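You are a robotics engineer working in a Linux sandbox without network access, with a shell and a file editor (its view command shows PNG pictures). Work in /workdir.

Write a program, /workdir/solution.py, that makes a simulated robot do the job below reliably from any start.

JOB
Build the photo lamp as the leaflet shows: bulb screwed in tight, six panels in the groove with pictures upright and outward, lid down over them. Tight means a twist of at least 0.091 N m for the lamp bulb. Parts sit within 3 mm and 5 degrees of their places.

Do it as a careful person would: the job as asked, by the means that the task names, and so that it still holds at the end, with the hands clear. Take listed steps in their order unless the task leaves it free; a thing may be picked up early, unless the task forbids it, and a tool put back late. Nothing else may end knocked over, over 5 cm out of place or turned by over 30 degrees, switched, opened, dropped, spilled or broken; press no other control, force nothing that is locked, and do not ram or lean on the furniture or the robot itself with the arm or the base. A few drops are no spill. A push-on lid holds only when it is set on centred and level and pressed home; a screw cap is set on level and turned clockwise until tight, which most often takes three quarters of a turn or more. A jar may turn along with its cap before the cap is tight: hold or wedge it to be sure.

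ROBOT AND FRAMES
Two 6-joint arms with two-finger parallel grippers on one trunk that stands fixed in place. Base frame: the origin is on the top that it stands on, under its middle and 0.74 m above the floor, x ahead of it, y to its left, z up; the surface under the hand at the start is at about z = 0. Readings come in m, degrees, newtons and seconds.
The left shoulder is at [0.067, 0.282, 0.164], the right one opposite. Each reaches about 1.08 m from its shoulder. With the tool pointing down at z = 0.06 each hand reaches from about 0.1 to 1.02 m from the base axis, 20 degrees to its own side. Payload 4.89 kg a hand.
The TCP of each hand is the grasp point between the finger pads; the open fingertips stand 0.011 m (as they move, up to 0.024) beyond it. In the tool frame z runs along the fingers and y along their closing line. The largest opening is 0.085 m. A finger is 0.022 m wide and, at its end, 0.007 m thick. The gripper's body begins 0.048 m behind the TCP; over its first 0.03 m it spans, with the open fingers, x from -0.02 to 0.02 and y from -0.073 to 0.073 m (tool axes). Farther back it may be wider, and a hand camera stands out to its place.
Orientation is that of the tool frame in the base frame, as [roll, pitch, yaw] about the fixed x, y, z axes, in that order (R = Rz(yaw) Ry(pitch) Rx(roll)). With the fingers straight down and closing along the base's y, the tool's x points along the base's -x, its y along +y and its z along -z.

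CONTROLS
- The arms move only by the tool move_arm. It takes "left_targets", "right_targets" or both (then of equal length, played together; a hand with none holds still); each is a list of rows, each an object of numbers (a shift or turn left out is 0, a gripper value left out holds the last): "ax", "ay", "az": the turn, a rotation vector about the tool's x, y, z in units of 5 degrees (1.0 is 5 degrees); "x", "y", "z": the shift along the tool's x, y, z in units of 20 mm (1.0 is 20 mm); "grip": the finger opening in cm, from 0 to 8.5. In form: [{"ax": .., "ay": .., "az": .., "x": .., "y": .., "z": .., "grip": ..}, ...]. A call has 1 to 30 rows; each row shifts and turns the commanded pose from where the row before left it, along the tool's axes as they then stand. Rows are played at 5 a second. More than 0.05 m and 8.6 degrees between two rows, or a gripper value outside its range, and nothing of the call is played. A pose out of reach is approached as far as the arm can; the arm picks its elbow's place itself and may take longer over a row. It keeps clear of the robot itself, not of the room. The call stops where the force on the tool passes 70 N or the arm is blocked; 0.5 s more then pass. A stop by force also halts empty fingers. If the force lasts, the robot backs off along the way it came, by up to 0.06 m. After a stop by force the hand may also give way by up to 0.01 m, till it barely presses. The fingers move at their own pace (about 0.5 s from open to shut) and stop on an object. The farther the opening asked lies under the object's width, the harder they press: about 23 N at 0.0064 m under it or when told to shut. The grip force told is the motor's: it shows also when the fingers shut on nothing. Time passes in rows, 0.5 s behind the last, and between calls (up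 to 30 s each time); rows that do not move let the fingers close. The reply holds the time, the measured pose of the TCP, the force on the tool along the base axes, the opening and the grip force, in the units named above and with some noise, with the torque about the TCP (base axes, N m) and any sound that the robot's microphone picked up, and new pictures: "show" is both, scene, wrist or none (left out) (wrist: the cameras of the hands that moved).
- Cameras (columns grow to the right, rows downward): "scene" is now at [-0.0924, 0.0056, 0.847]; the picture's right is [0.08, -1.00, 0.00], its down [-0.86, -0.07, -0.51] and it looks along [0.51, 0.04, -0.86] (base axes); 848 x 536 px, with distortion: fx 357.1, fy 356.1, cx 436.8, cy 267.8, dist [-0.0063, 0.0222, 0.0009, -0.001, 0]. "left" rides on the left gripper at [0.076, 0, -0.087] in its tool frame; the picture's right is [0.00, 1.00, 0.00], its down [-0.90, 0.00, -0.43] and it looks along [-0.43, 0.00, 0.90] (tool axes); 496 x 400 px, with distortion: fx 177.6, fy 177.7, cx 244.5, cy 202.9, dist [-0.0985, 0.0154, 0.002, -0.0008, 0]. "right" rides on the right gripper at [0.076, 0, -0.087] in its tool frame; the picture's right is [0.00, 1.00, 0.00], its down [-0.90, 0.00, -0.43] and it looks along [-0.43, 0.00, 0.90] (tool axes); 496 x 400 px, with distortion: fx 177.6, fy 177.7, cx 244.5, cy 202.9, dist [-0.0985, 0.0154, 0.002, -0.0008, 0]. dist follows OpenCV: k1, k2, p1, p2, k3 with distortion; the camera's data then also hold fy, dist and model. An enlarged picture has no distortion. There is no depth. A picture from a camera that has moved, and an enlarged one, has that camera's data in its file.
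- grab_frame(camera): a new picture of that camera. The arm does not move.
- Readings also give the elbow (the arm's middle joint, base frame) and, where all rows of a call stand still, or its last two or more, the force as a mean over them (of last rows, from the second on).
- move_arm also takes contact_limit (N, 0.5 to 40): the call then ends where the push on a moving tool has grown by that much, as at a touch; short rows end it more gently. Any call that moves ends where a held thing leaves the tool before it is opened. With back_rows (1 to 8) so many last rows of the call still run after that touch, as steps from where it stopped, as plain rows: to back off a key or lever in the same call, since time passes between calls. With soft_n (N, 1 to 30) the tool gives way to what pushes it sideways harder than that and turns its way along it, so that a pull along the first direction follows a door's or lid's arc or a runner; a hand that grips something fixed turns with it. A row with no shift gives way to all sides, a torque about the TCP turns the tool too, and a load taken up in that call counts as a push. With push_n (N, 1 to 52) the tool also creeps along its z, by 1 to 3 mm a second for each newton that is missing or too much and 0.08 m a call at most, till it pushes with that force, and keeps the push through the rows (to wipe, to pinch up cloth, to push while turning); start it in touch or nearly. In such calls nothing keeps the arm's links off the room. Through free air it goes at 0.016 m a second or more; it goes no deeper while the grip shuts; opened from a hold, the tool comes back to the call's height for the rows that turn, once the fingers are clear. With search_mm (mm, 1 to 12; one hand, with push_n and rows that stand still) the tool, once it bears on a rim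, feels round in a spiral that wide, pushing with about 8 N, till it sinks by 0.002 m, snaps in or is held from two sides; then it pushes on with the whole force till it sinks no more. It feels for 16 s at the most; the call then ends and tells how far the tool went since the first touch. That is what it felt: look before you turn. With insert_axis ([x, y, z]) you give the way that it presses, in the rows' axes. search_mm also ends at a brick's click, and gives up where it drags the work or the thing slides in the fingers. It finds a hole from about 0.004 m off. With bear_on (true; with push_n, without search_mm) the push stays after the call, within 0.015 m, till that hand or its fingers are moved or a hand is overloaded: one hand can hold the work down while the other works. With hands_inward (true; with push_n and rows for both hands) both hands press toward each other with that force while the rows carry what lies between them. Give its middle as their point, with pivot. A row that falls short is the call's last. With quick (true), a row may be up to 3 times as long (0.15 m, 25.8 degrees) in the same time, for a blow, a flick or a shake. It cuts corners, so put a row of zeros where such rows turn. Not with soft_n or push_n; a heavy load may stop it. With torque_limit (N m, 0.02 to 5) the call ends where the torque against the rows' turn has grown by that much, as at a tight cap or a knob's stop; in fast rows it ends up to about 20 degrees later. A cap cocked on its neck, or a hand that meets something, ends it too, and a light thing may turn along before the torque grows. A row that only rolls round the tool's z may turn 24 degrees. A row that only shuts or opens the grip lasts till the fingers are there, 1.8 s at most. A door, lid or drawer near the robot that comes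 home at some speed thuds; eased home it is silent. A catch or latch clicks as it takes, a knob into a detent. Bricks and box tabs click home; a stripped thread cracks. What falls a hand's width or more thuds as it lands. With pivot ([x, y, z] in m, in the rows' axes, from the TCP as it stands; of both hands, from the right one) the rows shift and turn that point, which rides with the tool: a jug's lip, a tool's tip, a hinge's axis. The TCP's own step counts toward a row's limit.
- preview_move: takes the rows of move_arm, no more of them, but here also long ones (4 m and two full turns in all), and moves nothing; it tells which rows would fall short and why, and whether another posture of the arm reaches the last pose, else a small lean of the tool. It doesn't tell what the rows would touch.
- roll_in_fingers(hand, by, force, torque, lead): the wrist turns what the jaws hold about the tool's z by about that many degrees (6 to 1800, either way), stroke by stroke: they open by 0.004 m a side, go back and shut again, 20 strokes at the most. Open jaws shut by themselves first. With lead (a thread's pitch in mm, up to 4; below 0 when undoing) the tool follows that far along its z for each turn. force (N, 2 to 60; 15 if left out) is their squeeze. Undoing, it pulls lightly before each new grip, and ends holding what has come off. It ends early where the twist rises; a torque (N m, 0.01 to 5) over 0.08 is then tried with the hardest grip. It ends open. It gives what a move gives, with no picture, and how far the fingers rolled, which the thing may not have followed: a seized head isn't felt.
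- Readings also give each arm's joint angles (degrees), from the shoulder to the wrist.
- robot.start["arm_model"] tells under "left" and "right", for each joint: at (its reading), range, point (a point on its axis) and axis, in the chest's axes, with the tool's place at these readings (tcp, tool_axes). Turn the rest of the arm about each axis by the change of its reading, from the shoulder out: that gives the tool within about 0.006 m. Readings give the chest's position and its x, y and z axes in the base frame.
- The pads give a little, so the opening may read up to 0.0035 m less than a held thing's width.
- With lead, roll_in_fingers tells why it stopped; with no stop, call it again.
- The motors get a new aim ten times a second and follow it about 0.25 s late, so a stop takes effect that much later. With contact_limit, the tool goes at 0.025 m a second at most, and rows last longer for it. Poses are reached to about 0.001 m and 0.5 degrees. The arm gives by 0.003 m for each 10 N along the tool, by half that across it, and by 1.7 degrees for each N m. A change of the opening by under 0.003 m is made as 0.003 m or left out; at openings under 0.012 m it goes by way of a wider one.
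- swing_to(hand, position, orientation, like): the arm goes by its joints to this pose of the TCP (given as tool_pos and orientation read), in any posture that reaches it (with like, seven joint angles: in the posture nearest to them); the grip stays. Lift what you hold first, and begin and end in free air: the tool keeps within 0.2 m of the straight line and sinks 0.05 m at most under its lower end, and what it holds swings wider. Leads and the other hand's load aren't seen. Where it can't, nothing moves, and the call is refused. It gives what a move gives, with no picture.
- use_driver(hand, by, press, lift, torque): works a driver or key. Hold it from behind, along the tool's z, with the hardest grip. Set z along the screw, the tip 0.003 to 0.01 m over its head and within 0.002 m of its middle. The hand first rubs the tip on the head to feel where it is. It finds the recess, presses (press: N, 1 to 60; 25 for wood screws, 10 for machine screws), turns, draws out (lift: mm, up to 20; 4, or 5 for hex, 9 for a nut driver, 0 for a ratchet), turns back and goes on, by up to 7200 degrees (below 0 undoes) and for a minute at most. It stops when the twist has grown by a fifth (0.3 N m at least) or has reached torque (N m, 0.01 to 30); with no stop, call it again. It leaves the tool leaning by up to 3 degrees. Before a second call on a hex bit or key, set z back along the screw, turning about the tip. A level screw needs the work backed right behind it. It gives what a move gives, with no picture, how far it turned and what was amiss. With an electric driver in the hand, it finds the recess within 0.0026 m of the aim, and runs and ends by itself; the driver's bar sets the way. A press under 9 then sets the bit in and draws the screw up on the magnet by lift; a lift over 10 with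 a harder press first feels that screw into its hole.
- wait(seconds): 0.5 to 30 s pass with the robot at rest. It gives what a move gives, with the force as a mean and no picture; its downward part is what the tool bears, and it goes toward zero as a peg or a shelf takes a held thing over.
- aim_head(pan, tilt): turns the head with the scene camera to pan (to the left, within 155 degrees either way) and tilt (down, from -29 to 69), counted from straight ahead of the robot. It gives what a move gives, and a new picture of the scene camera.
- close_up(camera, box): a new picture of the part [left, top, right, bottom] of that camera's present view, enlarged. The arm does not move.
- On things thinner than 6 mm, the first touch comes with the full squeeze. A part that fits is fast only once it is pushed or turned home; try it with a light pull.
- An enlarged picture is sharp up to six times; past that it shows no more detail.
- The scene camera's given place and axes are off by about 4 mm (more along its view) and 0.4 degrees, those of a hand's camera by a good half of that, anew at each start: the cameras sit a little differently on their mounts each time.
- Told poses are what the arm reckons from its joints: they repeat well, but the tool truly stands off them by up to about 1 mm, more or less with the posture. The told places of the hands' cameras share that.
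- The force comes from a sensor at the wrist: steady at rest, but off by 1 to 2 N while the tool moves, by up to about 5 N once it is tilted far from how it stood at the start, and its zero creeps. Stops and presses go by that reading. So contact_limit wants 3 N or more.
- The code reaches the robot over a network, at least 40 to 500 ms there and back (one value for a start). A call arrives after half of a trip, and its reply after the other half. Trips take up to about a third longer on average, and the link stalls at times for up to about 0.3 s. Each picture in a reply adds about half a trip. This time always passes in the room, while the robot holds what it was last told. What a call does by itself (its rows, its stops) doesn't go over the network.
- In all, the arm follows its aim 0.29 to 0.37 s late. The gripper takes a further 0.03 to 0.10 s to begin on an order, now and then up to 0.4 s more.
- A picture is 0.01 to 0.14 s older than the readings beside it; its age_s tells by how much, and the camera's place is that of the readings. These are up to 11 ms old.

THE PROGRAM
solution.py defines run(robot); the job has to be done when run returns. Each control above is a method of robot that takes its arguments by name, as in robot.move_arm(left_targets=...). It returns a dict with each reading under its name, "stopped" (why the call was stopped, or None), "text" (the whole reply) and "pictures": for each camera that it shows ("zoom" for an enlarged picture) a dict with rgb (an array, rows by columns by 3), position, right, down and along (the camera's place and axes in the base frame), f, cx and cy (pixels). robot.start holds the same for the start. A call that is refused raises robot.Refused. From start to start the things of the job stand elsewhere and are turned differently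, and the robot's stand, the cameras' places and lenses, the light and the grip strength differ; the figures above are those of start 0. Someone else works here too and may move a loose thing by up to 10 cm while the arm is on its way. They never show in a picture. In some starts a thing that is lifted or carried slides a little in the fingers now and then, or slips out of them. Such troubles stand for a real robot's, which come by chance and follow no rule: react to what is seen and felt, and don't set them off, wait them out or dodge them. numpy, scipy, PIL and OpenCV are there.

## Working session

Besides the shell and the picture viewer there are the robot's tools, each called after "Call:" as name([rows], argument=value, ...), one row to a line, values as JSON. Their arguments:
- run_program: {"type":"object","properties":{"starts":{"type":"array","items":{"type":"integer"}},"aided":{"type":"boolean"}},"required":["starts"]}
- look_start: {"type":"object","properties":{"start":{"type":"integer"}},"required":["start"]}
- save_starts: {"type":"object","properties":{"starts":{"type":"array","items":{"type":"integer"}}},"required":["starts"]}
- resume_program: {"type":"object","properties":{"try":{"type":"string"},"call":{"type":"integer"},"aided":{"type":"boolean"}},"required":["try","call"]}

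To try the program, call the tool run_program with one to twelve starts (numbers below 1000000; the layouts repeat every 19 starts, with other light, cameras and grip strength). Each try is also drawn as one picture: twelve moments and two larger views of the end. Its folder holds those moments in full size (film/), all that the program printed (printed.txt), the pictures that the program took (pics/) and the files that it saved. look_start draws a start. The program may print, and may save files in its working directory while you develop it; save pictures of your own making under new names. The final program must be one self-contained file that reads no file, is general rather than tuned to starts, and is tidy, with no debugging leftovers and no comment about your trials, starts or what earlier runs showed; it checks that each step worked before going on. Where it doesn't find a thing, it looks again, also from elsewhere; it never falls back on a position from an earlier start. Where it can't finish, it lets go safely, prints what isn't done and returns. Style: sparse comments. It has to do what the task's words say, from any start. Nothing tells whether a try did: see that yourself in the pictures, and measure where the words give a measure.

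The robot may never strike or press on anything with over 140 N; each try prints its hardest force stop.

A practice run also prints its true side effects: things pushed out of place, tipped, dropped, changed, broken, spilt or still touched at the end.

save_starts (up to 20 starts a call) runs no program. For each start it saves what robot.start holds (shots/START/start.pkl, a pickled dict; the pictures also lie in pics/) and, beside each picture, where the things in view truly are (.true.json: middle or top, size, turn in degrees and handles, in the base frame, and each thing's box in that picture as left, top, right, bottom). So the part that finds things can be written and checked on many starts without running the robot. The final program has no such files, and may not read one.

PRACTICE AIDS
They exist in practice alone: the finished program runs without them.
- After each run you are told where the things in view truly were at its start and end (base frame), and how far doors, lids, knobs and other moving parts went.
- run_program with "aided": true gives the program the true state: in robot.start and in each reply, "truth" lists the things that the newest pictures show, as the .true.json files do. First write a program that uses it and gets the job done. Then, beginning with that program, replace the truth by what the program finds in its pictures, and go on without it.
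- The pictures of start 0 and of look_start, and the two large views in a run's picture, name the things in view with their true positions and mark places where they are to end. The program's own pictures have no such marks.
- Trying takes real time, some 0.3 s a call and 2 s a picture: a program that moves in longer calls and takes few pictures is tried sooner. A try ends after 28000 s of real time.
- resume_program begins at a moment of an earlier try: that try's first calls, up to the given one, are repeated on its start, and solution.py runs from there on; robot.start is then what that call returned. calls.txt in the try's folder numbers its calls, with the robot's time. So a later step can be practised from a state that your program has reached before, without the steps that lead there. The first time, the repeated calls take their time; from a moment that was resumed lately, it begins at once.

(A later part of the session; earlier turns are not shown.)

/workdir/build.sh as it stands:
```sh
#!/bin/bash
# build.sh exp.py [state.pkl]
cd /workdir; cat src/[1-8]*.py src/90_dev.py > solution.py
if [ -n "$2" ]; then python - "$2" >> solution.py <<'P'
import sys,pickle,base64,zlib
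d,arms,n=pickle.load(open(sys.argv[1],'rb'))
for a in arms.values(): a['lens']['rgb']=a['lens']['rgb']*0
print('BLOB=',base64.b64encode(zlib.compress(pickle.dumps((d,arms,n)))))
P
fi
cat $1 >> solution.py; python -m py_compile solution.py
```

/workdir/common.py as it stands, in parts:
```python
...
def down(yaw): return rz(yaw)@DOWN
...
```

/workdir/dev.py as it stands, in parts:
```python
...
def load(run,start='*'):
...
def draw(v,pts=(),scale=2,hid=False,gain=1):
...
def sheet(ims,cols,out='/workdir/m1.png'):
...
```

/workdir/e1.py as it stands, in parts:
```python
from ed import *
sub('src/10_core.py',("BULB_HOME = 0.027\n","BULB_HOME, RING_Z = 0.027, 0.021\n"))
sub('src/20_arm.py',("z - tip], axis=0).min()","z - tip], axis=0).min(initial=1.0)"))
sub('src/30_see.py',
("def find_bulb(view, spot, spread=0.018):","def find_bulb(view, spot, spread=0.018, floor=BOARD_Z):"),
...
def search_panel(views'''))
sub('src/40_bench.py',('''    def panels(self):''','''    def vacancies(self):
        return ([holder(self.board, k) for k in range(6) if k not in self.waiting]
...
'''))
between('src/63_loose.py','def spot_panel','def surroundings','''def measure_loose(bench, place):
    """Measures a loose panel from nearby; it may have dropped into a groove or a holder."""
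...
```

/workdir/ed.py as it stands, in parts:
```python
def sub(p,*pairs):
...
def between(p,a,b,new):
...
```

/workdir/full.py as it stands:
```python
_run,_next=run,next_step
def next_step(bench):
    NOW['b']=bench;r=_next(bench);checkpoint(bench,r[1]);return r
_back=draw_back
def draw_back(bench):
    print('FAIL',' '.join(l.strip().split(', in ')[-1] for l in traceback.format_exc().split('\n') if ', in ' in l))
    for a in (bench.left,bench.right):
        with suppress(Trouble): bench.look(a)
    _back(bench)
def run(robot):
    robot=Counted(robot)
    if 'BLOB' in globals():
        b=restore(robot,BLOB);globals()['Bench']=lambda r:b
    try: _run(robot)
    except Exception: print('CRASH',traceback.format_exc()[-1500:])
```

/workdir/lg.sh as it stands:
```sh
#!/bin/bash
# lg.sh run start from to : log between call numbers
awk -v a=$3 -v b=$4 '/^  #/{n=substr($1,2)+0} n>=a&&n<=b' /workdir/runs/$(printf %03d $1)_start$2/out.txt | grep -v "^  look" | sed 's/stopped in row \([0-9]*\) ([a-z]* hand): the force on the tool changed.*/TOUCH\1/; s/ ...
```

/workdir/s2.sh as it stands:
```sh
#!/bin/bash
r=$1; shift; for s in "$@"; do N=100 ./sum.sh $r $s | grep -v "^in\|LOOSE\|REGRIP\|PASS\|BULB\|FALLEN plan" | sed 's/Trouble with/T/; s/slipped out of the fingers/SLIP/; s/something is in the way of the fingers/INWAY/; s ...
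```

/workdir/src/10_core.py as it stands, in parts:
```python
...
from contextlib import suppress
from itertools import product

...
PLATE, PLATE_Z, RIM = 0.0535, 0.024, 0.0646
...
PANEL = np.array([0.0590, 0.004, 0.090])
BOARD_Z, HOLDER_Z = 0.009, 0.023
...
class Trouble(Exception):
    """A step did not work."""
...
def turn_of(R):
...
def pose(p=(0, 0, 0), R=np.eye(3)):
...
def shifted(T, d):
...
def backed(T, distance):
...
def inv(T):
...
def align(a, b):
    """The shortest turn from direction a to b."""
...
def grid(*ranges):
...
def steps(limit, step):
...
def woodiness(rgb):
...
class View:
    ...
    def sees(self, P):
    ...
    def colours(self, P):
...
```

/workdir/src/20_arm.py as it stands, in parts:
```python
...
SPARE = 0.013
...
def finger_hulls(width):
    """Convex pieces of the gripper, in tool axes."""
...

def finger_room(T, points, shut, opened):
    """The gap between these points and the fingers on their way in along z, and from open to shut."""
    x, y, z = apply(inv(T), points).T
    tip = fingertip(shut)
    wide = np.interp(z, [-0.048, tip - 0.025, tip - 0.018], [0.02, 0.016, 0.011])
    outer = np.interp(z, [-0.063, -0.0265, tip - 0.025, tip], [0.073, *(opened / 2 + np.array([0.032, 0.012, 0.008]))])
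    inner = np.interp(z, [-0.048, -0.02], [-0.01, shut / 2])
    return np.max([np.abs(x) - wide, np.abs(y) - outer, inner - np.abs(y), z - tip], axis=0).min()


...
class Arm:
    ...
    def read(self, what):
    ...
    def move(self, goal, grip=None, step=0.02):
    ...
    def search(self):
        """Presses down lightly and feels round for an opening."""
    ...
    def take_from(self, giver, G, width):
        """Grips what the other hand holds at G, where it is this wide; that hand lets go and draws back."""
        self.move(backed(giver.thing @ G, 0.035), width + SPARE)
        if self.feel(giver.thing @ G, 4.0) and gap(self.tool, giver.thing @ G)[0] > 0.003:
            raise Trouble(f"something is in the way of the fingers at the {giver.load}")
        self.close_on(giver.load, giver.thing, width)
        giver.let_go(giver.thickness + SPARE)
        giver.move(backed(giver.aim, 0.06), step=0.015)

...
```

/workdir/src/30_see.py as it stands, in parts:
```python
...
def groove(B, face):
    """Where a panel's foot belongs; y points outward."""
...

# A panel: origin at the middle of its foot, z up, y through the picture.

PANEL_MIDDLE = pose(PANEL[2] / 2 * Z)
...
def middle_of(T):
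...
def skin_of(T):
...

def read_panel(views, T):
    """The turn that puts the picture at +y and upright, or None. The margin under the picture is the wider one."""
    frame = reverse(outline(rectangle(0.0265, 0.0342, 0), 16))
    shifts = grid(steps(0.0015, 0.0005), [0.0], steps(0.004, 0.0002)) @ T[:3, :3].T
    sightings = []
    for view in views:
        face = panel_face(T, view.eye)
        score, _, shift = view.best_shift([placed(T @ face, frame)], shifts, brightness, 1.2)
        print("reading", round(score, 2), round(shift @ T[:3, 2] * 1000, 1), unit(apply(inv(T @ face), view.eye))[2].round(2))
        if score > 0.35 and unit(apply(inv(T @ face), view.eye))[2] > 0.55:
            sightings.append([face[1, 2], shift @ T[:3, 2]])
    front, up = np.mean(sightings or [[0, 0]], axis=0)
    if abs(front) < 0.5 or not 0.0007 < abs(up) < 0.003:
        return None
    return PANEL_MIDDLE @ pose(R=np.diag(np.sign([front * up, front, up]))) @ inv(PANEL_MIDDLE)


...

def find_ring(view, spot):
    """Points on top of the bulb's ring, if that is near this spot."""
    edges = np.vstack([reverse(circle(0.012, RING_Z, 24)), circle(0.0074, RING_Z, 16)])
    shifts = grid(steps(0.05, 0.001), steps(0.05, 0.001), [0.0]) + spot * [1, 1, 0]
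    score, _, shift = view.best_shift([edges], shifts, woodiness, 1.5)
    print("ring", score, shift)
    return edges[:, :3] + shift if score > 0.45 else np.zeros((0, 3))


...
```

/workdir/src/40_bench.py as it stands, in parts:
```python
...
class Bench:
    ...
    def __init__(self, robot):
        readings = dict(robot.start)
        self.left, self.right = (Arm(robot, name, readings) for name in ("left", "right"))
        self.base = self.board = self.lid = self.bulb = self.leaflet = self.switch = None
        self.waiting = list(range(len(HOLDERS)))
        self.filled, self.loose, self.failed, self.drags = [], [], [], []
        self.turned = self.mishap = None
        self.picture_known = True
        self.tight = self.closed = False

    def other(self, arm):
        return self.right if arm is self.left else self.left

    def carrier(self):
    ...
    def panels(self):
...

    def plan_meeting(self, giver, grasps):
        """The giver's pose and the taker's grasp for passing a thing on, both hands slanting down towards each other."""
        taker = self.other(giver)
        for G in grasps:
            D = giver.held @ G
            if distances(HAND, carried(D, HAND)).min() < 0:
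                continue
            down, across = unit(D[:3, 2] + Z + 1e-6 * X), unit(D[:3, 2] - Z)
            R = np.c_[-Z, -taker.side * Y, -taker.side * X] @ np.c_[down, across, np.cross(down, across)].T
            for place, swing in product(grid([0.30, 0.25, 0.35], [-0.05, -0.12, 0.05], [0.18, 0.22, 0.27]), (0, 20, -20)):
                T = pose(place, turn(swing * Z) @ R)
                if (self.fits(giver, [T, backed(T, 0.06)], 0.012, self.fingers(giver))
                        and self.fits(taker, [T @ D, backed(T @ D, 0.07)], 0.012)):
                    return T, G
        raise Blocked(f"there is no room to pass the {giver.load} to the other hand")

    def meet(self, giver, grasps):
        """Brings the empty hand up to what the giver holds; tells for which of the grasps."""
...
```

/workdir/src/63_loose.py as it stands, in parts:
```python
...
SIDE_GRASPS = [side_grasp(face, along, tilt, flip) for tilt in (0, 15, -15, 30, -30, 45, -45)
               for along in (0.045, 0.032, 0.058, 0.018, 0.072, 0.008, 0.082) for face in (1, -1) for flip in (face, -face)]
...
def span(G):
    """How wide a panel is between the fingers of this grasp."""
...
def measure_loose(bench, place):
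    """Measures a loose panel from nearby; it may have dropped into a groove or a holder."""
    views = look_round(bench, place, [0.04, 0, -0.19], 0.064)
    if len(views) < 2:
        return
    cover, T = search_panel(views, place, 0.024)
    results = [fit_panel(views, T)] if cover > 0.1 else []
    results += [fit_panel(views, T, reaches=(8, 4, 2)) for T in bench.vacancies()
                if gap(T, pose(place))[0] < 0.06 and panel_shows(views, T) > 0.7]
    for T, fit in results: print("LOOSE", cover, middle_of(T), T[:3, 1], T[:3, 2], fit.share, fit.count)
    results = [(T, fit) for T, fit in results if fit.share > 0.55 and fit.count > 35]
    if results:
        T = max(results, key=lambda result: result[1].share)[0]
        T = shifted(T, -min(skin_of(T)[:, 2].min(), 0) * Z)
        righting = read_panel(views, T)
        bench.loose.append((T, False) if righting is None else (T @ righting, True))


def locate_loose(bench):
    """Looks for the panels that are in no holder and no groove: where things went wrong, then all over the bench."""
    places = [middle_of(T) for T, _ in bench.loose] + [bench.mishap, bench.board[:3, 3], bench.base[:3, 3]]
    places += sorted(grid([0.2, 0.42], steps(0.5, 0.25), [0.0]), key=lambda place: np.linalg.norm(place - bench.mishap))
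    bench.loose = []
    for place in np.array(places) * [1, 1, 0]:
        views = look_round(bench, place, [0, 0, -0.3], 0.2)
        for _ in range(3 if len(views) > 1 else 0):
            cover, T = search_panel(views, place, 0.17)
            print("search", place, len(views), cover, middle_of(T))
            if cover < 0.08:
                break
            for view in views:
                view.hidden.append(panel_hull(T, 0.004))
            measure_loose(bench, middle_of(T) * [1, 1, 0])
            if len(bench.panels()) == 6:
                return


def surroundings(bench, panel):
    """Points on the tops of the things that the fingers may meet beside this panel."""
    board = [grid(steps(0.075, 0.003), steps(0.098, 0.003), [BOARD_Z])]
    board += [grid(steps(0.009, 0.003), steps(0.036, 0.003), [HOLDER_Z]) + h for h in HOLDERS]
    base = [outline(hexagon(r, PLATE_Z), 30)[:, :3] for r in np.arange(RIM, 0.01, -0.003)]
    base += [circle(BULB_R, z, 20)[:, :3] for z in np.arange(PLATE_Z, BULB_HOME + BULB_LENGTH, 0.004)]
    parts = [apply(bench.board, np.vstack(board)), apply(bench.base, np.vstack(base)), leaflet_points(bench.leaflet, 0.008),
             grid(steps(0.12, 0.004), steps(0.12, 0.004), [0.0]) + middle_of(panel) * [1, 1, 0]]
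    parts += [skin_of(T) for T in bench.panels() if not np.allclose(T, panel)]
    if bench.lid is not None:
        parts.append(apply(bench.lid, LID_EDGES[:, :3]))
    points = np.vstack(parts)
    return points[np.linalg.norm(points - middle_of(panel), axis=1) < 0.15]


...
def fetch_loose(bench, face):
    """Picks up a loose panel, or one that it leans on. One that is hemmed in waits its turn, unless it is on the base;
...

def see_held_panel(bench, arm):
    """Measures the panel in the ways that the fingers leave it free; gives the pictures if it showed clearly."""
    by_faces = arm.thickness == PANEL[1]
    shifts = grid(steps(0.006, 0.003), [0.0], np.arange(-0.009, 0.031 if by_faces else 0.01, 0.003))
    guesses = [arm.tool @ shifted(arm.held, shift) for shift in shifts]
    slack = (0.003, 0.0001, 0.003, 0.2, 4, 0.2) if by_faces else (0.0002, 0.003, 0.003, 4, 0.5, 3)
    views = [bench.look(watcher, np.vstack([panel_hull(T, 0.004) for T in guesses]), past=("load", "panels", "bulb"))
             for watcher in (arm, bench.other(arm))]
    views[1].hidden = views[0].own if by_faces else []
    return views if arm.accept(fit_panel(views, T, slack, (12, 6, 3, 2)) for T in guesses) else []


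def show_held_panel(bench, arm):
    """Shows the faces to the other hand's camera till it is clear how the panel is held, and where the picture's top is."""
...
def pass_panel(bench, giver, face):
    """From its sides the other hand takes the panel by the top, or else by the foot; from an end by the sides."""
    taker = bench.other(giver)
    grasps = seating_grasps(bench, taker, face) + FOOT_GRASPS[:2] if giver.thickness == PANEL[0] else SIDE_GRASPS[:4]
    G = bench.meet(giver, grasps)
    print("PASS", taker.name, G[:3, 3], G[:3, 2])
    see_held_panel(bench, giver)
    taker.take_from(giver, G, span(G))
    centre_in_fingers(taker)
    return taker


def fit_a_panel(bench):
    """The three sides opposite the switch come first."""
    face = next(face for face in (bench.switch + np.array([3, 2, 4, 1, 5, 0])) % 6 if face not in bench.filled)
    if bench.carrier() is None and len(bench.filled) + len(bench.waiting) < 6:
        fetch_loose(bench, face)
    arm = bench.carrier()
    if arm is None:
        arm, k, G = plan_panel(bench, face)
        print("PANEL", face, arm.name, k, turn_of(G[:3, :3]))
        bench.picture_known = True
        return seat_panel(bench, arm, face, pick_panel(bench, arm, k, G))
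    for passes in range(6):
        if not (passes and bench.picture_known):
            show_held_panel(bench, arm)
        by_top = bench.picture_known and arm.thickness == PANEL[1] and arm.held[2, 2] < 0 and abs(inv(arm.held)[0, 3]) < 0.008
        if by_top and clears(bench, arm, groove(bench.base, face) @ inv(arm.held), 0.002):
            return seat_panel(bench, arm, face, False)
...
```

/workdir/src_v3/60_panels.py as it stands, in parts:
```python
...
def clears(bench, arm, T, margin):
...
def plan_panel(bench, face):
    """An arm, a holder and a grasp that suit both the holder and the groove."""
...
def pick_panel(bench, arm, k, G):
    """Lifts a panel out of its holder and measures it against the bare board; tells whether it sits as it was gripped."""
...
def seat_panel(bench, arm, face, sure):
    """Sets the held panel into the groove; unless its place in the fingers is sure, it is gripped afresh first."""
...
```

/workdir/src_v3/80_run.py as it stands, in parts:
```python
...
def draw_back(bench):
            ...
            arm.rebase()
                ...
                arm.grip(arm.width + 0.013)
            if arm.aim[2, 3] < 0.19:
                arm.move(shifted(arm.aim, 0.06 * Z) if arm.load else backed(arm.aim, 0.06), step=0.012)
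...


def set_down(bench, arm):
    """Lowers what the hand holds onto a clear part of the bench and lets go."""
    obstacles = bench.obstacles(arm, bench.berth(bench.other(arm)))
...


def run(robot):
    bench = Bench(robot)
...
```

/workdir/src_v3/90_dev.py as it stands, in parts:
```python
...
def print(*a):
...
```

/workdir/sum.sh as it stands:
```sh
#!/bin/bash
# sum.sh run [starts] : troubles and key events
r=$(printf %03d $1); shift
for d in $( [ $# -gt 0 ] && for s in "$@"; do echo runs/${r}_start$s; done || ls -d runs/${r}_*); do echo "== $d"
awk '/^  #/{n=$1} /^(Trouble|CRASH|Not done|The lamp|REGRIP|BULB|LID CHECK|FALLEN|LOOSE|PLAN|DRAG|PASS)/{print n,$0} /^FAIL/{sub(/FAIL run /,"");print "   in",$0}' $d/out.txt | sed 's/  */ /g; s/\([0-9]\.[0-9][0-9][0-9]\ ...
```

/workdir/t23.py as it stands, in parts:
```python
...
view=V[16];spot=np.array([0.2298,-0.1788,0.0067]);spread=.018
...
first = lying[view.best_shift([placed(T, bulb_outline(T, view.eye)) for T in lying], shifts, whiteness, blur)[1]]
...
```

```bash
cd /workdir; cat > e2.py <<'E'
from ed import *
sub('src/10_core.py',("from itertools import product","from itertools import combinations, product"))
sub('src/20_arm.py',('''def finger_room(''','''def gripper_points(width):
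    return np.vstack([np.linspace(a, b, 6) for hull in finger_hulls(width) for a, b in combinations(hull, 2)])


def finger_room('''),
('''            raise Trouble(f"something is in the way of the fingers at the {giver.load}")
''','''            self.move(backed(self.aim, 0.06), step=0.012)
            raise Trouble(f"something is in the way of the fingers at the {giver.load}")
'''))
sub('src/30_see.py',('''def read_panel(''','''def rested(T):
    """A loose panel's pose, made flat where it lies nearly so on a level surface, and kept above the bench."""
    middle, up = middle_of(T), np.sign(T[2, 1]) * T[:3, 1]
    for z in np.array([0, BOARD_Z, PLATE_Z]) + PANEL[1] / 2:
        if abs(middle[2] - z) < 0.002 and up[2] > 0.994:
            return pose([*middle[:2], z], align(up, Z) @ T[:3, :3]) @ inv(PANEL_MIDDLE)
    return shifted(T, -min(skin_of(T)[:, 2].min(), 0) * Z)


def read_panel('''),
('''# A panel: origin at''','''def find_wood(views, place):
    """Points on top of the boards round a place."""
    P = grid(steps(0.12, 0.003), steps(0.12, 0.003), [BOARD_Z]) + place
    return P[sum(view.sees(P) * np.sign(woodiness(view.colours(P)) - woodiness(view.white) - 0.3) for view in views) > 0]


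# A panel: origin at'''))
sub('src/40_bench.py',("self.filled, self.loose, self.failed, self.drags = [], [], [], []","self.filled, self.loose, self.clutter, self.failed, self.drags = [], [], [], [], []"))
sub('src/63_loose.py',('''        T = max(results, key=lambda result: result[1].share)[0]
        T = shifted(T, -min(skin_of(T)[:, 2].min(), 0) * Z)
        righting = read_panel(views, T)
        bench.loose.append((T, False) if righting is None else (T @ righting, True))
''','''        T = max(results, key=lambda result: result[1].share)[0]
        righting = read_panel(views, T)
        bench.loose.append((rested(T), False) if righting is None else (rested(T) @ righting, True))
        bench.clutter += [find_wood(views, place), find_ring(views[0], place, 0.09)]
'''),("    bench.loose = []\n","    bench.loose, bench.clutter = [], []\n"),
("    parts += [skin_of(T) for T in bench.panels() if not np.allclose(T, panel)]","    parts += bench.clutter + [skin_of(T) for T in bench.panels() if not np.allclose(T, panel)]"),
('''if giver.thickness == PANEL[0] else SIDE_GRASPS[:4]
    G = bench.meet(giver, grasps)
''','''if giver.thickness == PANEL[0] else SIDE_GRASPS[:20]
    gripper = gripper_points(giver.thickness)
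    G = bench.meet(giver, [G for G in grasps if finger_room(giver.held @ G, gripper, span(G), span(G) + SPARE) > 0.001])
'''))
between('src/63_loose.py','def fit_a_panel',None,'''def take_by_top(bench, face):
    """Passes the held panel between the hands till one holds it as it needs to for this groove; else lays it down."""
    arm = bench.carrier()
    with suppress(Blocked):
        for passes in range(6):
            if not (passes and bench.picture_known):
                show_held_panel(bench, arm)
            G = inv(arm.held)
            by_top = bench.picture_known and arm.thickness == PANEL[1] and G[2, 2] < 0 and abs(G[0, 3]) < 0.008
            if by_top and clears(bench, arm, groove(bench.base, face) @ G, 0.002):
                return arm
            arm = pass_panel(bench, arm, face)
    bench.set_down(arm)
    raise Trouble("can't get hold of the panel by its top")


def fit_a_panel(bench):
    """The three sides opposite the switch come first."""
    face = next(face for face in (bench.switch + np.array([3, 2, 4, 1, 5, 0])) % 6 if face not in bench.filled)
    if bench.carrier() is None and len(bench.filled) + len(bench.waiting) < 6:
        fetch_loose(bench, face)
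    if bench.carrier():
        return seat_panel(bench, take_by_top(bench, face), face, False)
    arm, k, G = plan_panel(bench, face)
    print("PANEL", face, arm.name, k, turn_of(G[:3, :3]))
    bench.picture_known = True
    seat_panel(bench, arm, face, pick_panel(bench, arm, k, G))


''')
sub('src/30_see.py',("def find_ring(view, spot):","def find_ring(view, spot, spread=0.05):"),("grid(steps(0.05, 0.001), steps(0.05, 0.001), [0.0]) + spot","grid(steps(spread, 0.001), steps(spread, 0.001), [0.0]) + spot"))
s=open('src/80_run.py').read();i=s.index('def set_down');j=s.index('def run(')
body=s[i:j].rstrip()+'\n\n'
open('src/80_run.py','w').write((s[:i]+s[j:]).replace("set_down(bench, arm)","bench.set_down(arm)").replace("if arm.aim[2, 3] < 0.19:","if arm.aim[2, 3] < (0.17 if arm.load else 0.19):"))
body=''.join(('    '+l if l.strip() else l) for l in body.replace('(bench, arm)','(self, arm)').replace('bench.','self.').replace('part of the self','part of the bench').splitlines(True))
sub('src/40_bench.py',("    def plan_meeting(",body+"    def plan_meeting("))
E
python e2.py; sed -n '/def set_down/,/def plan_meeting/p' src/40_bench.py; cat > t34.py <<'E'
from dev import *
import re
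ims=[]
for run,start,a in [(35,69,96),(35,69,90),(35,70,34),(31,58,36),(30,44,105),(29,38,62),(32,61,57),(31,55,86)]:
    views=load(run,start)[a:a+3]
    L=open(glob.glob(f'runs/{run:03d}_start{start}')[0]+'/out.txt').read().split('look %d '%a)[1]
    mid=np.array(re.search(r'LOOSE \S+ \[([^\]]*)\]',L)[1].split(),float)*[1,1,0]
    W=find_wood(views,mid);R=find_ring(views[0],mid,.09)
    ims.append(draw(views[0],[(W,(0,255,0)),(R,(255,0,0))],scale=1))
sheet(ims,4)
E
python t34.py
```

```text
    def set_down(self, arm):
        """Lowers what the hand holds onto a clear part of the bench and lets go."""
        obstacles = self.obstacles(arm, self.berth(self.other(arm)))
        spots = grid(np.arange(0.15, 0.46, 0.03), steps(0.45, 0.03), [0.0], [0.0])
        for spot in spots[np.argsort(-np.minimum(distances(obstacles, spots), 0.15), kind="stable")]:
            T = downward(spot[:3] + 0.16 * Z, heading(-arm.aim[:3, 0]))
            if self.fits(arm, [T, shifted(T, -0.12 * Z)]):
                self.go(arm, T)
                arm.feel(shifted(T, -0.135 * Z), 4.0)
                arm.let_go(min(arm.width + 0.013, 0.085))
                return arm.move(backed(arm.aim, 0.08))

    def plan_meeting(self, giver, grasps):
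ring 0.195128148446828 [ 0.3729 -0.1418  0.    ]
ring 0.22527360745648267 [ 0.4566 -0.1871  0.    ]
ring 0.17766192669007255 [0.2226 0.0887 0.    ]
ring 0.22206708181827742 [0.296  0.0501 0.    ]
ring 0.16828308507457282 [0.1593 0.1565 0.    ]
ring 0.2099286717889064 [ 0.2634 -0.1597  0.    ]
ring 0.2271485142685609 [0.2179 0.0785 0.    ]
ring 0.20209105531227944 [0.1925 0.0935 0.    ]
```

View /workdir/m1.png

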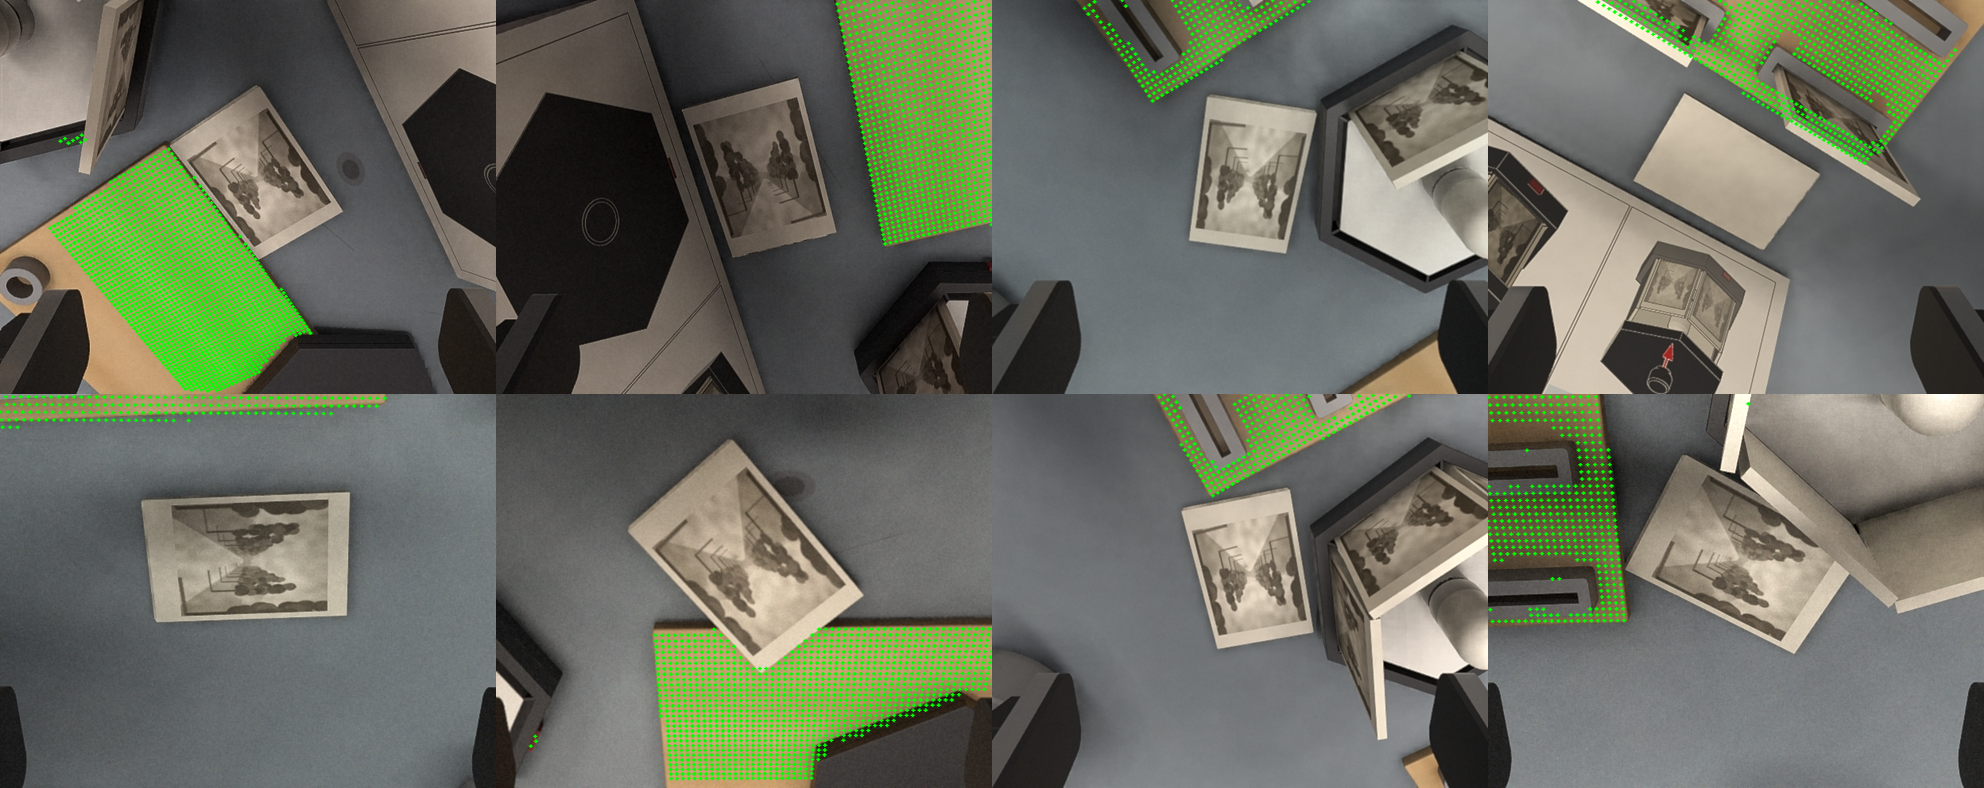

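```bash
cd /workdir; grep CHECKP runs/035_start69/out.txt | sed -n 8,14p; cat full.py > stop_panels.py; cat >> stop_panels.py <<'E'
_n2=next_step
def next_step(bench):
    r=_n2(bench)
    if len(bench.filled)==6 or CALLS[0]>START+260: raise SystemError('panels done')
    return r
_r2=restore
def restore(*a):
    global START
    b=_r2(*a);START=CALLS[0];return b
E
```

```text
CHECKPOINT 324 panel 5 of 6
CHECKPOINT 378 panel 6 of 6
CHECKPOINT 426 panel 6 of 6
CHECKPOINT 434 panel 6 of 6
CHECKPOINT 491 panel 6 of 6
CHECKPOINT 549 panel 6 of 6
CHECKPOINT 630 panel 6 of 6
```

```bash
cd /workdir; ./build.sh stop_panels.py runs/035_start69/state434.pkl
```

```text
(no output)
```

Call:
resume_program(try="runs/035_start69", call=434)

```text
start 69: the program ran to its end; ended at 1501 s after 352 calls; force stops 0; side effects: none; picture: runs/036_start69/film.png
truly, at the start (base frame, m): photo lamp base middle [0.318, -0.009, 0.02], turned -17.0 degrees; photo panel middle [0.24, 0.277, 0.054], turned -94.0 degrees; photo panel middle [0.293, 0.273, 0.054], turned -94.0 degrees; photo panel middle [0.35, 0.269, 0.054], turned -94.0 degrees; photo panel middle [0.233, 0.177, 0.054], turned -94.0 degrees; photo panel middle [0.286, 0.173, 0.054], turned -94.0 degrees; photo panel middle [0.343, 0.169, 0.054], turned -94.0 degrees; photo lamp lid middle [0.345, -0.327, 0.024], turned 83.0 degrees; lamp bulb middle [0.297, -0.212, 0.022], turned -64.0 degrees; photo lamp leaflet middle [0.551, -0.058, 0.133], turned -91.0 degrees; folded cleaning cloth middle [0.94, 0.41, 0.13], turned 180.0 degrees; lid board middle [0.29, -0.22, 0.012], turned -90.0 degrees
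truly, at the end (base frame, m): photo lamp base middle [0.323, -0.013, 0.02], turned -16.0 degrees; photo panel middle [0.418, -0.144, 0.002], turned -180.0 degrees; photo panel middle [0.376, 0.001, 0.057], turned 104.0 degrees; photo panel middle [0.284, 0.026, 0.057], turned -135.0 degrees; photo panel middle [0.337, 0.039, 0.057], turned 164.0 degrees; photo panel middle [0.268, -0.028, 0.057], turned -75.0 degrees; photo panel middle [0.364, -0.054, 0.057], turned 44.0 degrees; photo lamp lid middle [0.344, -0.33, 0.024], turned 83.0 degrees; lamp bulb middle [0.323, -0.013, 0.06], turned 122.0 degrees; photo lamp leaflet middle [0.555, -0.057, 0.133], turned -90.0 degrees; lid board middle [0.288, -0.221, 0.012], turned -90.0 degrees
```

```bash
cd /workdir; ./s2.sh 36 69; ./build.sh stop_panels.py runs/035_start69/state378.pkl
```

```text
== runs/036_start69
#451 DRAG left [-0.007 0.044 0. ] 0 0
#474 DRAG left [-0.007 -0.044 0. ] 0 0
#498 DRAG left [ 0.007 -0.044 0. ] 0 0
#522 T panel 6 of 6: can't get at the loose panel
#544 DRAG left [-0.022 -0.039 0. ] 0 0
#592 PLAN right 0.059 True 0.001
#597 T panel 6 of 6: INWAY at the panel
#618 PLAN left 0.059 True 0.001
#624 T panel 6 of 6: INWAY at the panel
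#647 PLAN right 0.059 True 0.001
#652 T panel 6 of 6: INWAY at the panel
#673 PLAN left 0.059 True 0.001
#679 T panel 6 of 6: INWAY at the panel
#702 DRAG left [0.042 0.015 0. ] 0 0
#728 DRAG left [-0.007 0.044 0. ] 0 0
#755 DRAG left [-0.007 0.044 0. ] 0 0
#779 T panel 6 of 6: can't get at the loose panel
#786 CRASH Traceback (most recent call last):
```

Call:
resume_program(try="runs/035_start69", call=378)

```text
start 69: the program ran to its end; ended at 909 s after 122 calls; force stops 0; side effects: none; picture: runs/037_start69/film.png
truly, at the start (base frame, m): photo lamp base middle [0.318, -0.009, 0.02], turned -17.0 degrees; photo panel middle [0.24, 0.277, 0.054], turned -94.0 degrees; photo panel middle [0.293, 0.273, 0.054], turned -94.0 degrees; photo panel middle [0.35, 0.269, 0.054], turned -94.0 degrees; photo panel middle [0.233, 0.177, 0.054], turned -94.0 degrees; photo panel middle [0.286, 0.173, 0.054], turned -94.0 degrees; photo panel middle [0.343, 0.169, 0.054], turned -94.0 degrees; photo lamp lid middle [0.345, -0.327, 0.024], turned 83.0 degrees; lamp bulb middle [0.297, -0.212, 0.022], turned -64.0 degrees; photo lamp leaflet middle [0.551, -0.058, 0.133], turned -91.0 degrees; folded cleaning cloth middle [0.94, 0.41, 0.13], turned 180.0 degrees; lid board middle [0.29, -0.22, 0.012], turned -90.0 degrees
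truly, at the end (base frame, m): photo lamp base middle [0.323, -0.013, 0.02], turned -16.0 degrees; photo panel middle [0.309, -0.066, 0.057], turned -15.0 degrees; photo panel middle [0.376, 0.001, 0.057], turned 104.0 degrees; photo panel middle [0.284, 0.027, 0.057], turned -135.0 degrees; photo panel middle [0.337, 0.039, 0.057], turned 164.0 degrees; photo panel middle [0.269, -0.028, 0.057], turned -76.0 degrees; photo panel middle [0.364, -0.054, 0.057], turned 44.0 degrees; photo lamp lid middle [0.345, -0.327, 0.024], turned 83.0 degrees; lamp bulb middle [0.323, -0.013, 0.06], turned 122.0 degrees; lid board middle [0.29, -0.22, 0.012], turned -90.0 degrees; photo lamp leaflet middle [0.551, -0.058, 0.133], turned -91.0 degrees; panel board middle [0.291, 0.223, 0.012], turned -94.0 degrees
```

```bash
cd /workdir; ./s2.sh 37 69; for s in 66 67 68 70 71 72; do ./s2.sh 35 $s; done
```

```text
== runs/037_start69
#396 PLAN right 0.059 True 0.001
#422 T panel 6 of 6: INWAY at the panel
#446 PLAN right 0.059 True 0.001
#500 CRASH Traceback (most recent call last):
== runs/035_start66
#41 T the bulb: the bulb has moved
#169 FALLEN ('panel', 1) [0.274 0.011 0.196]
#173 T panel 2 of 6: the panel SLIP
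#287 FALLEN ('panel', 3) [0.309 0.151 0.195]
#291 T panel 4 of 6: the panel SLIP
#323 PLAN right 0.059 True 0.001
#430 DRAG left [-0.042 0.015 0. ] 0 300
#454 DRAG left [-0.034 0.028 0. ] 0 60
#479 PLAN left 0.059 True 0.001
#667 LID CHECK [-0.254 0.288 0.563] 0.747
#670 The lamp is built.
== runs/035_start67
#136 FALLEN ('panel', 0) [ 0.201 -0.015 0.195]
#140 T panel 1 of 6: the panel SLIP
#163 PLAN right 0.004 False 0.001
#195 T panel 1 of 6: INWAY at the panel
#217 T panel 1 of 6: INWAY at the panel
#239 T panel 1 of 6: INWAY at the panel
#261 T panel 1 of 6: INWAY at the panel
#283 T panel 1 of 6: INWAY at the panel
#305 T panel 1 of 6: INWAY at the panel
#437 FALLEN ('panel', 4) [0.277 0.027 0.197 ]
#441 T panel 5 of 6: the panel SLIP
#463 PLAN right 0.059 True 0.001
#613 LID CHECK [-0.629 0.968 0.659] 0.515
#616 The lamp is built.
== runs/035_start68
#223 FALLEN ('panel', 3) [ 0.280 -0.061 0.195]
#227 T panel 4 of 6: the panel SLIP
#249 PLAN right 0.059 True 0.001
#478 FALLEN ('lid', 0) [ 0.281 -0.301 0.219]
#482 T the lid: the lid SLIP
#557 LID CHECK [0.614 0.728 0.721] 0.844
#560 The lamp is built.
== runs/035_start70
#162 FALLEN ('panel', 1) [0.310 0.050 0.195]
#166 T panel 2 of 6: the panel SLIP
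#188 PLAN left 0.059 True 0.001
#199 T panel 2 of 6: the fingers missed the panel
#375 DRAG left [-0.045 0. 0. ] 15 150
#400 PLAN left 0.059 True 0.001
#411 T panel 6 of 6: the fingers missed the panel
#432 PLAN left 0.059 True 0.001
#590 FALLEN ('lid', 0) [ 0.322 -0.041 0.160]
#594 T the lid: the lid SLIP
#641 LID CHECK [0.239 0.273 0.662 ] 0.658
#644 The lamp is built.
== runs/035_start71
#138 FALLEN ('panel', 0) [ 0.228 -0.084 0.195]
#142 T panel 1 of 6: the panel SLIP
#213 T panel 2 of 6: the panel SLIP
#244 PLAN left 0.004 False 0.001
#252 T panel 2 of 6: the panel SLIP
#284 PLAN left 0.004 False 0.001
#367 T panel 3 of 6: the panel does not find the base's rim
#407 T panel 3 of 6: the panel does not find the base's rim
#461 T panel 3 of 6: the panel does not find the base's rim
#515 T panel 3 of 6: the panel does not find the base's rim
#521 T panel 3 of 6: the panel SLIP
#554 PLAN right 0.059 False 0.001
#674 PLAN left 0.004 True 0.001
#728 DRAG left [-0.007 -0.044 0. ] 15 120
#753 PLAN right 0.059 False 0.001
#921 FALLEN ('lid', 0) [ 0.258 -0.127 0.145]
#940 LID CHECK [0.099 0.234 0.925 ] 0.794
#943 The lamp is built.
== runs/035_start72
#156 FALLEN ('panel', 1) [0.274 0.071 0.195]
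#158 T panel 2 of 6: the panel SLIP
#180 PLAN left 0.004 False 0.001
#391 FALLEN ('lid', 0) [ 0.277 -0.097 0.136]
#413 T the lid: the lid does not go down over the panels
#491 LID CHECK [-0.903 -0.527 1.007] 0.75
#494 The lamp is built.
```

```bash
cd /workdir; ./lg.sh 36 69 434 660 150 | awk '/LOOSE|PLAN|loose|Trouble|TOUCH|STOP|DRAG|wiped|held|PASS/' | head -40; echo; ./lg.sh 37 69 395 424 150 | awk '/LOOSE|PLAN|loose|Trouble|TOUCH|STOP|DRAG|wiped|held|PASS/'
```

```text
LOOSE 0.8915 [0.4184 -0.1621 0.0024] [-0.005 0.056 0.9984] [-0.009 0.9984 -0.056] 0.7239 139
DRAG left [-0.0078 0.0443 0.] 0 0
 #456 go l [0.4185,-0.1627,0.0275] err [0. 0. 0.] [0. 0. 0.] F [0.1,0.7,-0.1] T 0.01 w 0.0 33.6 TOUCH9
 #457 wiped l [0.4125,-0.1185,0.0277] err [0. 0. 0.] [0. 0. 0.] F [-0.5,-2.1,5.2] T 0.03 w 0.0 34.2 
LOOSE 0.7640 [0.4127 -0.1177 0.0024] [0.0404 0.0121 0.9991] [0.0061 -0.9999 0.0119] 0.7730 126
DRAG left [-0.0078 -0.0443 0.] 0 0
 #479 go l [0.4127,-0.1183,0.0277] err [0. 0. 0.] [0. 0. 0.] F [-0.6,0.7,-0.4] T 0.03 w 0.0 33.9 TOUCH9
 #480 wiped l [0.4059,-0.1631,0.0278] err [0. 0. 0.] [0. 0. 0.] F [-0.1,3.4,5.8] T 0.0 w 0.0 33.6 
LOOSE 0.8456 [0.4059 -0.1625 0.0023] [0.0422 0.0099 0.9991] [0.006 -0.9999 0.0097] 0.7411 126
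DRAG left [0.0078 -0.0443 0.] 0 0
 #503 go l [0.4063,-0.163,0.0278] err [0. 0. 0.] [0. 0. 0.] F [-0.3,0.2,-0.5] T 0.02 w 0.0 35.4 TOUCH9
 #504 wiped l [0.4139,-0.207,0.0279] err [0. 0. 0.] [0. 0. 0.] F [-0.7,2.2,5.7] T 0.01 w 0.0 33.9 
LOOSE 0.8340 [0.4135 -0.2069 0.0022] [0.0208 0.0255 0.9995] [0.004 0.9997 -0.0256] 0.8047 136
Trouble with panel 6 of 6: can't get at the loose panel
FAIL run fit_a_panel fetch_loose
LOOSE 0.9004 [0.4134 -0.2064 0.0026] [0.0068 0.0531 0.9986] [0.0036 0.9986 -0.0531] 0.6770 130
DRAG left [-0.0225 -0.039 0.] 0 0
 #550 go l [0.4139,-0.2068,0.0279] err [0. 0. 0.] [0. 0. 0.] F [-0.1,0.0,-0.6] T 0.03 w 0.0 34.8 TOUCH10
 #551 wiped l [0.3928,-0.2455,0.0279] err [0. 0. 0.] [0. 0. 0.] F [1.0,3.0,7.5] T -0.01 w 0.0 34.1 
LOOSE 0.7028 [0.392 -0.2462 0.0031] [-0.0231 0.0167 0.9996] [0.0073 0.9998 -0.0165] 0.5416 104
LOOSE 0.7124 [0.3919 -0.2459 0.0031] [-0.0298 0.0197 0.9994] [-0.0074 -0.9998 0.0195] 0.6197 119
PLAN right 0.059 [0. 0.01 0.072] [0. 0. -1.] True 0.0015
 #597 go r [0.3923,-0.2731,0.0374] err [0. 0. 0.] [0. 0. 0.] F [-0.5,0.4,2.0] T 0.02 w 0.0721 0.4 TOUCH12
Trouble with panel 6 of 6: something is in the way of the fingers at the panel
FAIL run fit_a_panel fetch_loose take pick_loose
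LOOSE 0.7140 [0.392 -0.2461 0.0028] [-0.0172 0.0019 0.9999] [-0.0046 -1. 0.0019] 0.6614 127
PLAN left 0.059 [-0. 0.01 0.072] [0. 0. -1.] True 0.0015
 #624 go l [0.3923,-0.2738,0.0371] err [0. 0. 0.] [0. 0. 0.] F [-0.1,0.1,1.3] T 0.01 w 0.0724 0.5 TOUCH12
Trouble with panel 6 of 6: something is in the way of the fingers at the panel
FAIL run fit_a_panel fetch_loose take pick_loose
LOOSE 0.7208 [0.392 -0.2461 0.0035] [-0.0233 0.0161 0.9996] [-0.0086 -0.9998 0.0159] 0.6145 118
PLAN right 0.059 [0. 0.01 0.082] [0. 0. -1.] True 0.0015
 #652 go r [0.3928,-0.2833,0.0373] err [0. 0. 0.] [0. 0. 0.] F [0.2,0.7,3.0] T 0.01 w 0.0721 0.1 TOUCH11
Trouble with panel 6 of 6: something is in the way of the fingers at the panel
FAIL run fit_a_panel fetch_loose take pick_loose

LOOSE 0.9640 [0.2681 0.1528 0.0213] [-0.3565 0.0341 0.9337] [-0.0754 -0.9971 0.0076] 0.7864 151
PLAN right 0.059 [0.002 -0.0002 0.087] [-0.0201 -0.2654 -0.9639] True 0.0015
loose grasp [-0.1316 0.3059 1.8733] [0.6,0.1,0.7]
held panel [-0.5396 0.0472 -1.087] [0.3814 0.8383 5.0387] 0.7816 68
PASS left [0. 0. 0.026] [-0. 0. 1.]
held panel [0.044 2.7173 0.9796] [0.6874 0.1227 -3.2231] 0.9397 78
 #421 go l [0.2863,-0.0131,0.2321] err [0. 0. 0.] [0. 0. 0.] F [1.1,1.8,-0.2] T -0.06 w 0.0173 0.1 STOP8 the held thing left the tool; the commanded p
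Trouble with panel 6 of 6: something is in the way of the fingers at the panel
```

```bash
cd /workdir; ./lg.sh 35 71 205 410 165 | awk '/LOOSE|PLAN|loose|Trouble|TOUCH|STOP|DRAG|wiped|held|PASS|stands|foot|reading|REGRIP|grip [lr]/' | cut -c1-165 | head -60
```

```text
 #212 grip l [0.2272,0.1281,0.0717] err [-0.5 0.1 -0.7] [-0.1 0.3 -0.] F [0.1,0.1,0.0] T -0.02 w 0.0039 22.3 
Trouble with panel 2 of 6: the panel slipped out of the fingers
 #218 grip l [0.2268,0.1281,0.1948] err [-0.9 -0.1 -0.6] [-0.1 0.4 -0.] F [0.0,-0.1,-1.2] T -0.01 w 0.0129 0.2 
LOOSE 0.4693 [0.2577 0.028 0.0322] [-0.6672 0.0394 0.7439] [0.0332 0.9992 -0.0232] 0.8333 80
reading 0.06 2.6 0.91
reading 0.16 -1.2 0.64
reading 0.03 -4.0 0.39
LOOSE 0.3896 [0.2286 0.128 0.0627] [-0.9998 0.0108 0.0151] [0.015 -0.0146 0.9998] 0.6091 106
reading 0.19 -4.0 0.4
reading 0.49 2.4 0.43
reading 0.2 -1.8 0.02
PLAN left 0.004 [-0. -0. 0.064] [-0.015 0.0146 -0.9998] False 0.0015
loose grasp [-0.5242 0.4291 2.0829] [-0.5,0.7,0.2]
 #251 grip l [0.2282,0.1277,0.079] err [-0.5 0.2 -0.7] [-0.1 0.2 -0.1] F [0.0,0.5,0.3] T 0.01 w 0.0039 22.1 
 #252 go l [0.2272,0.1284,0.2003] err [0. 0. 0.] [0. 0. 0.] F [-0.3,0.5,-0.8] T -0.02 w 0.0 20.8 STOP15 the held thing left the tool; the commanded pose is now the m
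Trouble with panel 2 of 6: the panel slipped out of the fingers
FAIL run fit_a_panel fetch_loose take pick_loose play follow follow check_hold
 #257 grip l [0.2273,0.1283,0.2] err [0.1 -0.1 -0.3] [0.1 0.1 0.] F [-0.4,0.4,-1.0] T -0.02 w 0.0129 0.0 
LOOSE 0.4658 [0.2575 0.0281 0.0308] [-0.6639 0.0324 0.7471] [-0.0252 -0.9995 0.021] 0.8247 80
reading 0.07 -1.2 0.91
reading 0.19 1.0 0.65
reading 0.03 4.0 0.4
LOOSE 0.3648 [0.2274 0.1277 0.0537] [-0.9993 0.0291 -0.0226] [-0.0231 -0.0169 0.9996] 0.6972 129
reading 0.28 4.0 0.42
reading 0.57 -0.6 0.38
reading -0.04 3.0 0.0
PLAN left 0.004 [0. 0. 0.064] [0.0231 0.0169 -0.9996] False 0.0015
loose grasp [0.13 0.5174 1.8651] [-0.2,0.9,-0.2]
 #291 grip l [0.2263,0.1269,0.0703] err [-1.2 0.3 -0.9] [-0.2 0.1 0.1] F [-0.9,0.7,-0.4] T 0.03 w 0.0039 22.3 
held panel [-0.7944 0.011 0.9895] [-0.1607 0.8307 0.0902] 0.7901 64
reading -0.05 -3.2 0.02
reading 0.01 3.8 0.96
held panel [-1.2417 0.2567 0.023] [0.1827 0.3551 0.2777] 0.9375 75
reading 0.01 -0.0 0.02
reading 0.59 2.0 0.96
REGRIP
 #316 go l [0.1955,-0.1415,0.0856] err [0. 0. 0.] [0. 0. 0.] F [0.0,0.6,-0.1] T 0.0 w 0.0039 22.7 TOUCH5
stands -1.4687 [1.0047 -0.2881 1.3962]
 #317 grip l [0.1955,-0.1415,0.0855] err [-0. 0. -0.1] [0. 0. 0.] F [0.1,0.7,-0.5] T 0.01 w 0.0101 0.0 
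 #319 grip l [0.1957,-0.1419,0.0876] err [0.2 -0.4 0.4] [0. -0. 0.] F [-0.3,1.1,-0.7] T 0.02 w 0.0039 21.8 
held panel -0.1633
foot [-0.2232 -0.6537 13.9671]
 #327 go l [0.2004,-0.1417,0.0863] err [0. 0. 0.] [0. 0. 0.] F [-0.1,0.4,-0.3] T 0.01 w 0.0039 22.3 TOUCH7
foot after [-0.4186 0.4022 10.1682]
foot searched [-0.0772 0.7684 -0.5246]
 #329 grip l [0.2007,-0.1416,0.0755] err [-0. -0. -0.1] [0. 0. 0.] F [-0.3,0.3,-0.6] T 0.0 w 0.016 0.1 
LOOSE 0.3832 [0.2581 0.0277 0.0314] [-0.6224 0.0345 0.782] [-0.0235 -0.9994 0.0254] 0.6857 72
reading 0.04 -0.2 0.96
reading 0.24 -0.6 0.61
reading 0.11 3.0 0.49
 #355 grip l [0.2266,0.0278,0.0724] err [0.3 0.5 -0.9] [0. -0.1 -0.] F [-0.4,0.2,-0.2] T 0.01 w 0.0039 22.4 
held panel 0.0
 #364 go l [0.2948,-0.1653,0.1338] err [0. 0. 0.] [0. 0. 0.] F [0.4,0.2,-0.1] T -0.01 w 0.0039 22.2 TOUCH16
foot [0.1836 1.8094 58.087]
foot after [0.1836 1.8094 58.087]
REGRIP
 #367 go l [0.2973,-0.1667,0.1458] err [0. 0. 0.] [0. 0. 0.] F [0.0,-0.1,0.3] T 0.02 w 0.0039 22.3 TOUCH5
stands 58.0710 [-0.5245 -0.4023 58.0843]
Trouble with panel 3 of 6: the panel does not find the base's rim
held panel [-2.0184 -0.2543 -0.0739] [-0.3143 1.4096 -0.2271] 0.3780 31
```

```bash
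cd /workdir; grep -n "look\|#3[5-7][0-9] \|held\|Trouble\|sideways\|PANEL" runs/035_start71/out.txt | awk '/PANEL/{n++} n==3' | head -36 | cut -c1-130
```

```text
210:PANEL 3 left 4 [  0. 180.   0.]
212:  look 41 left
218:Trouble with panel 2 of 6: the panel slipped out of the fingers
220:  look 42 left
221:  look 43 right
225:  look 44 left
227:  look 45 left
229:  look 46 left
232:  look 47 left
234:  look 48 left
236:  look 49 left
243:  look 50 left
245:  look 51 left
247:  look 52 left
259:  #252 go l t 513.3 [0.2272, 0.1284, 0.2003] err [0. 0. 0.] [0. 0. 0.] F [-0.3, 0.5, -0.8] T -0.02 w 0.0 20.8 stopped in row 1
260:Trouble with panel 2 of 6: the panel slipped out of the fingers
262:  look 53 left
263:  look 54 right
267:  look 55 left
269:  look 56 left
271:  look 57 left
274:  look 58 left
276:  look 59 left
278:  look 60 left
285:  look 61 left
287:  look 62 left
289:  look 63 left
304:  look 64 left
305:  look 65 right
306:held panel [-0.7944  0.011   0.9895] [-0.1607  0.8307  0.0902] 0.7901234567901234 64
312:  look 66 left
313:  look 67 right
314:held panel [-1.2417  0.2567  0.023 ] [0.1827 0.3551 0.2777] 0.9375 75
319:  look 68 left
332:  look 69 left
333:held panel -0.16336614500830243
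```

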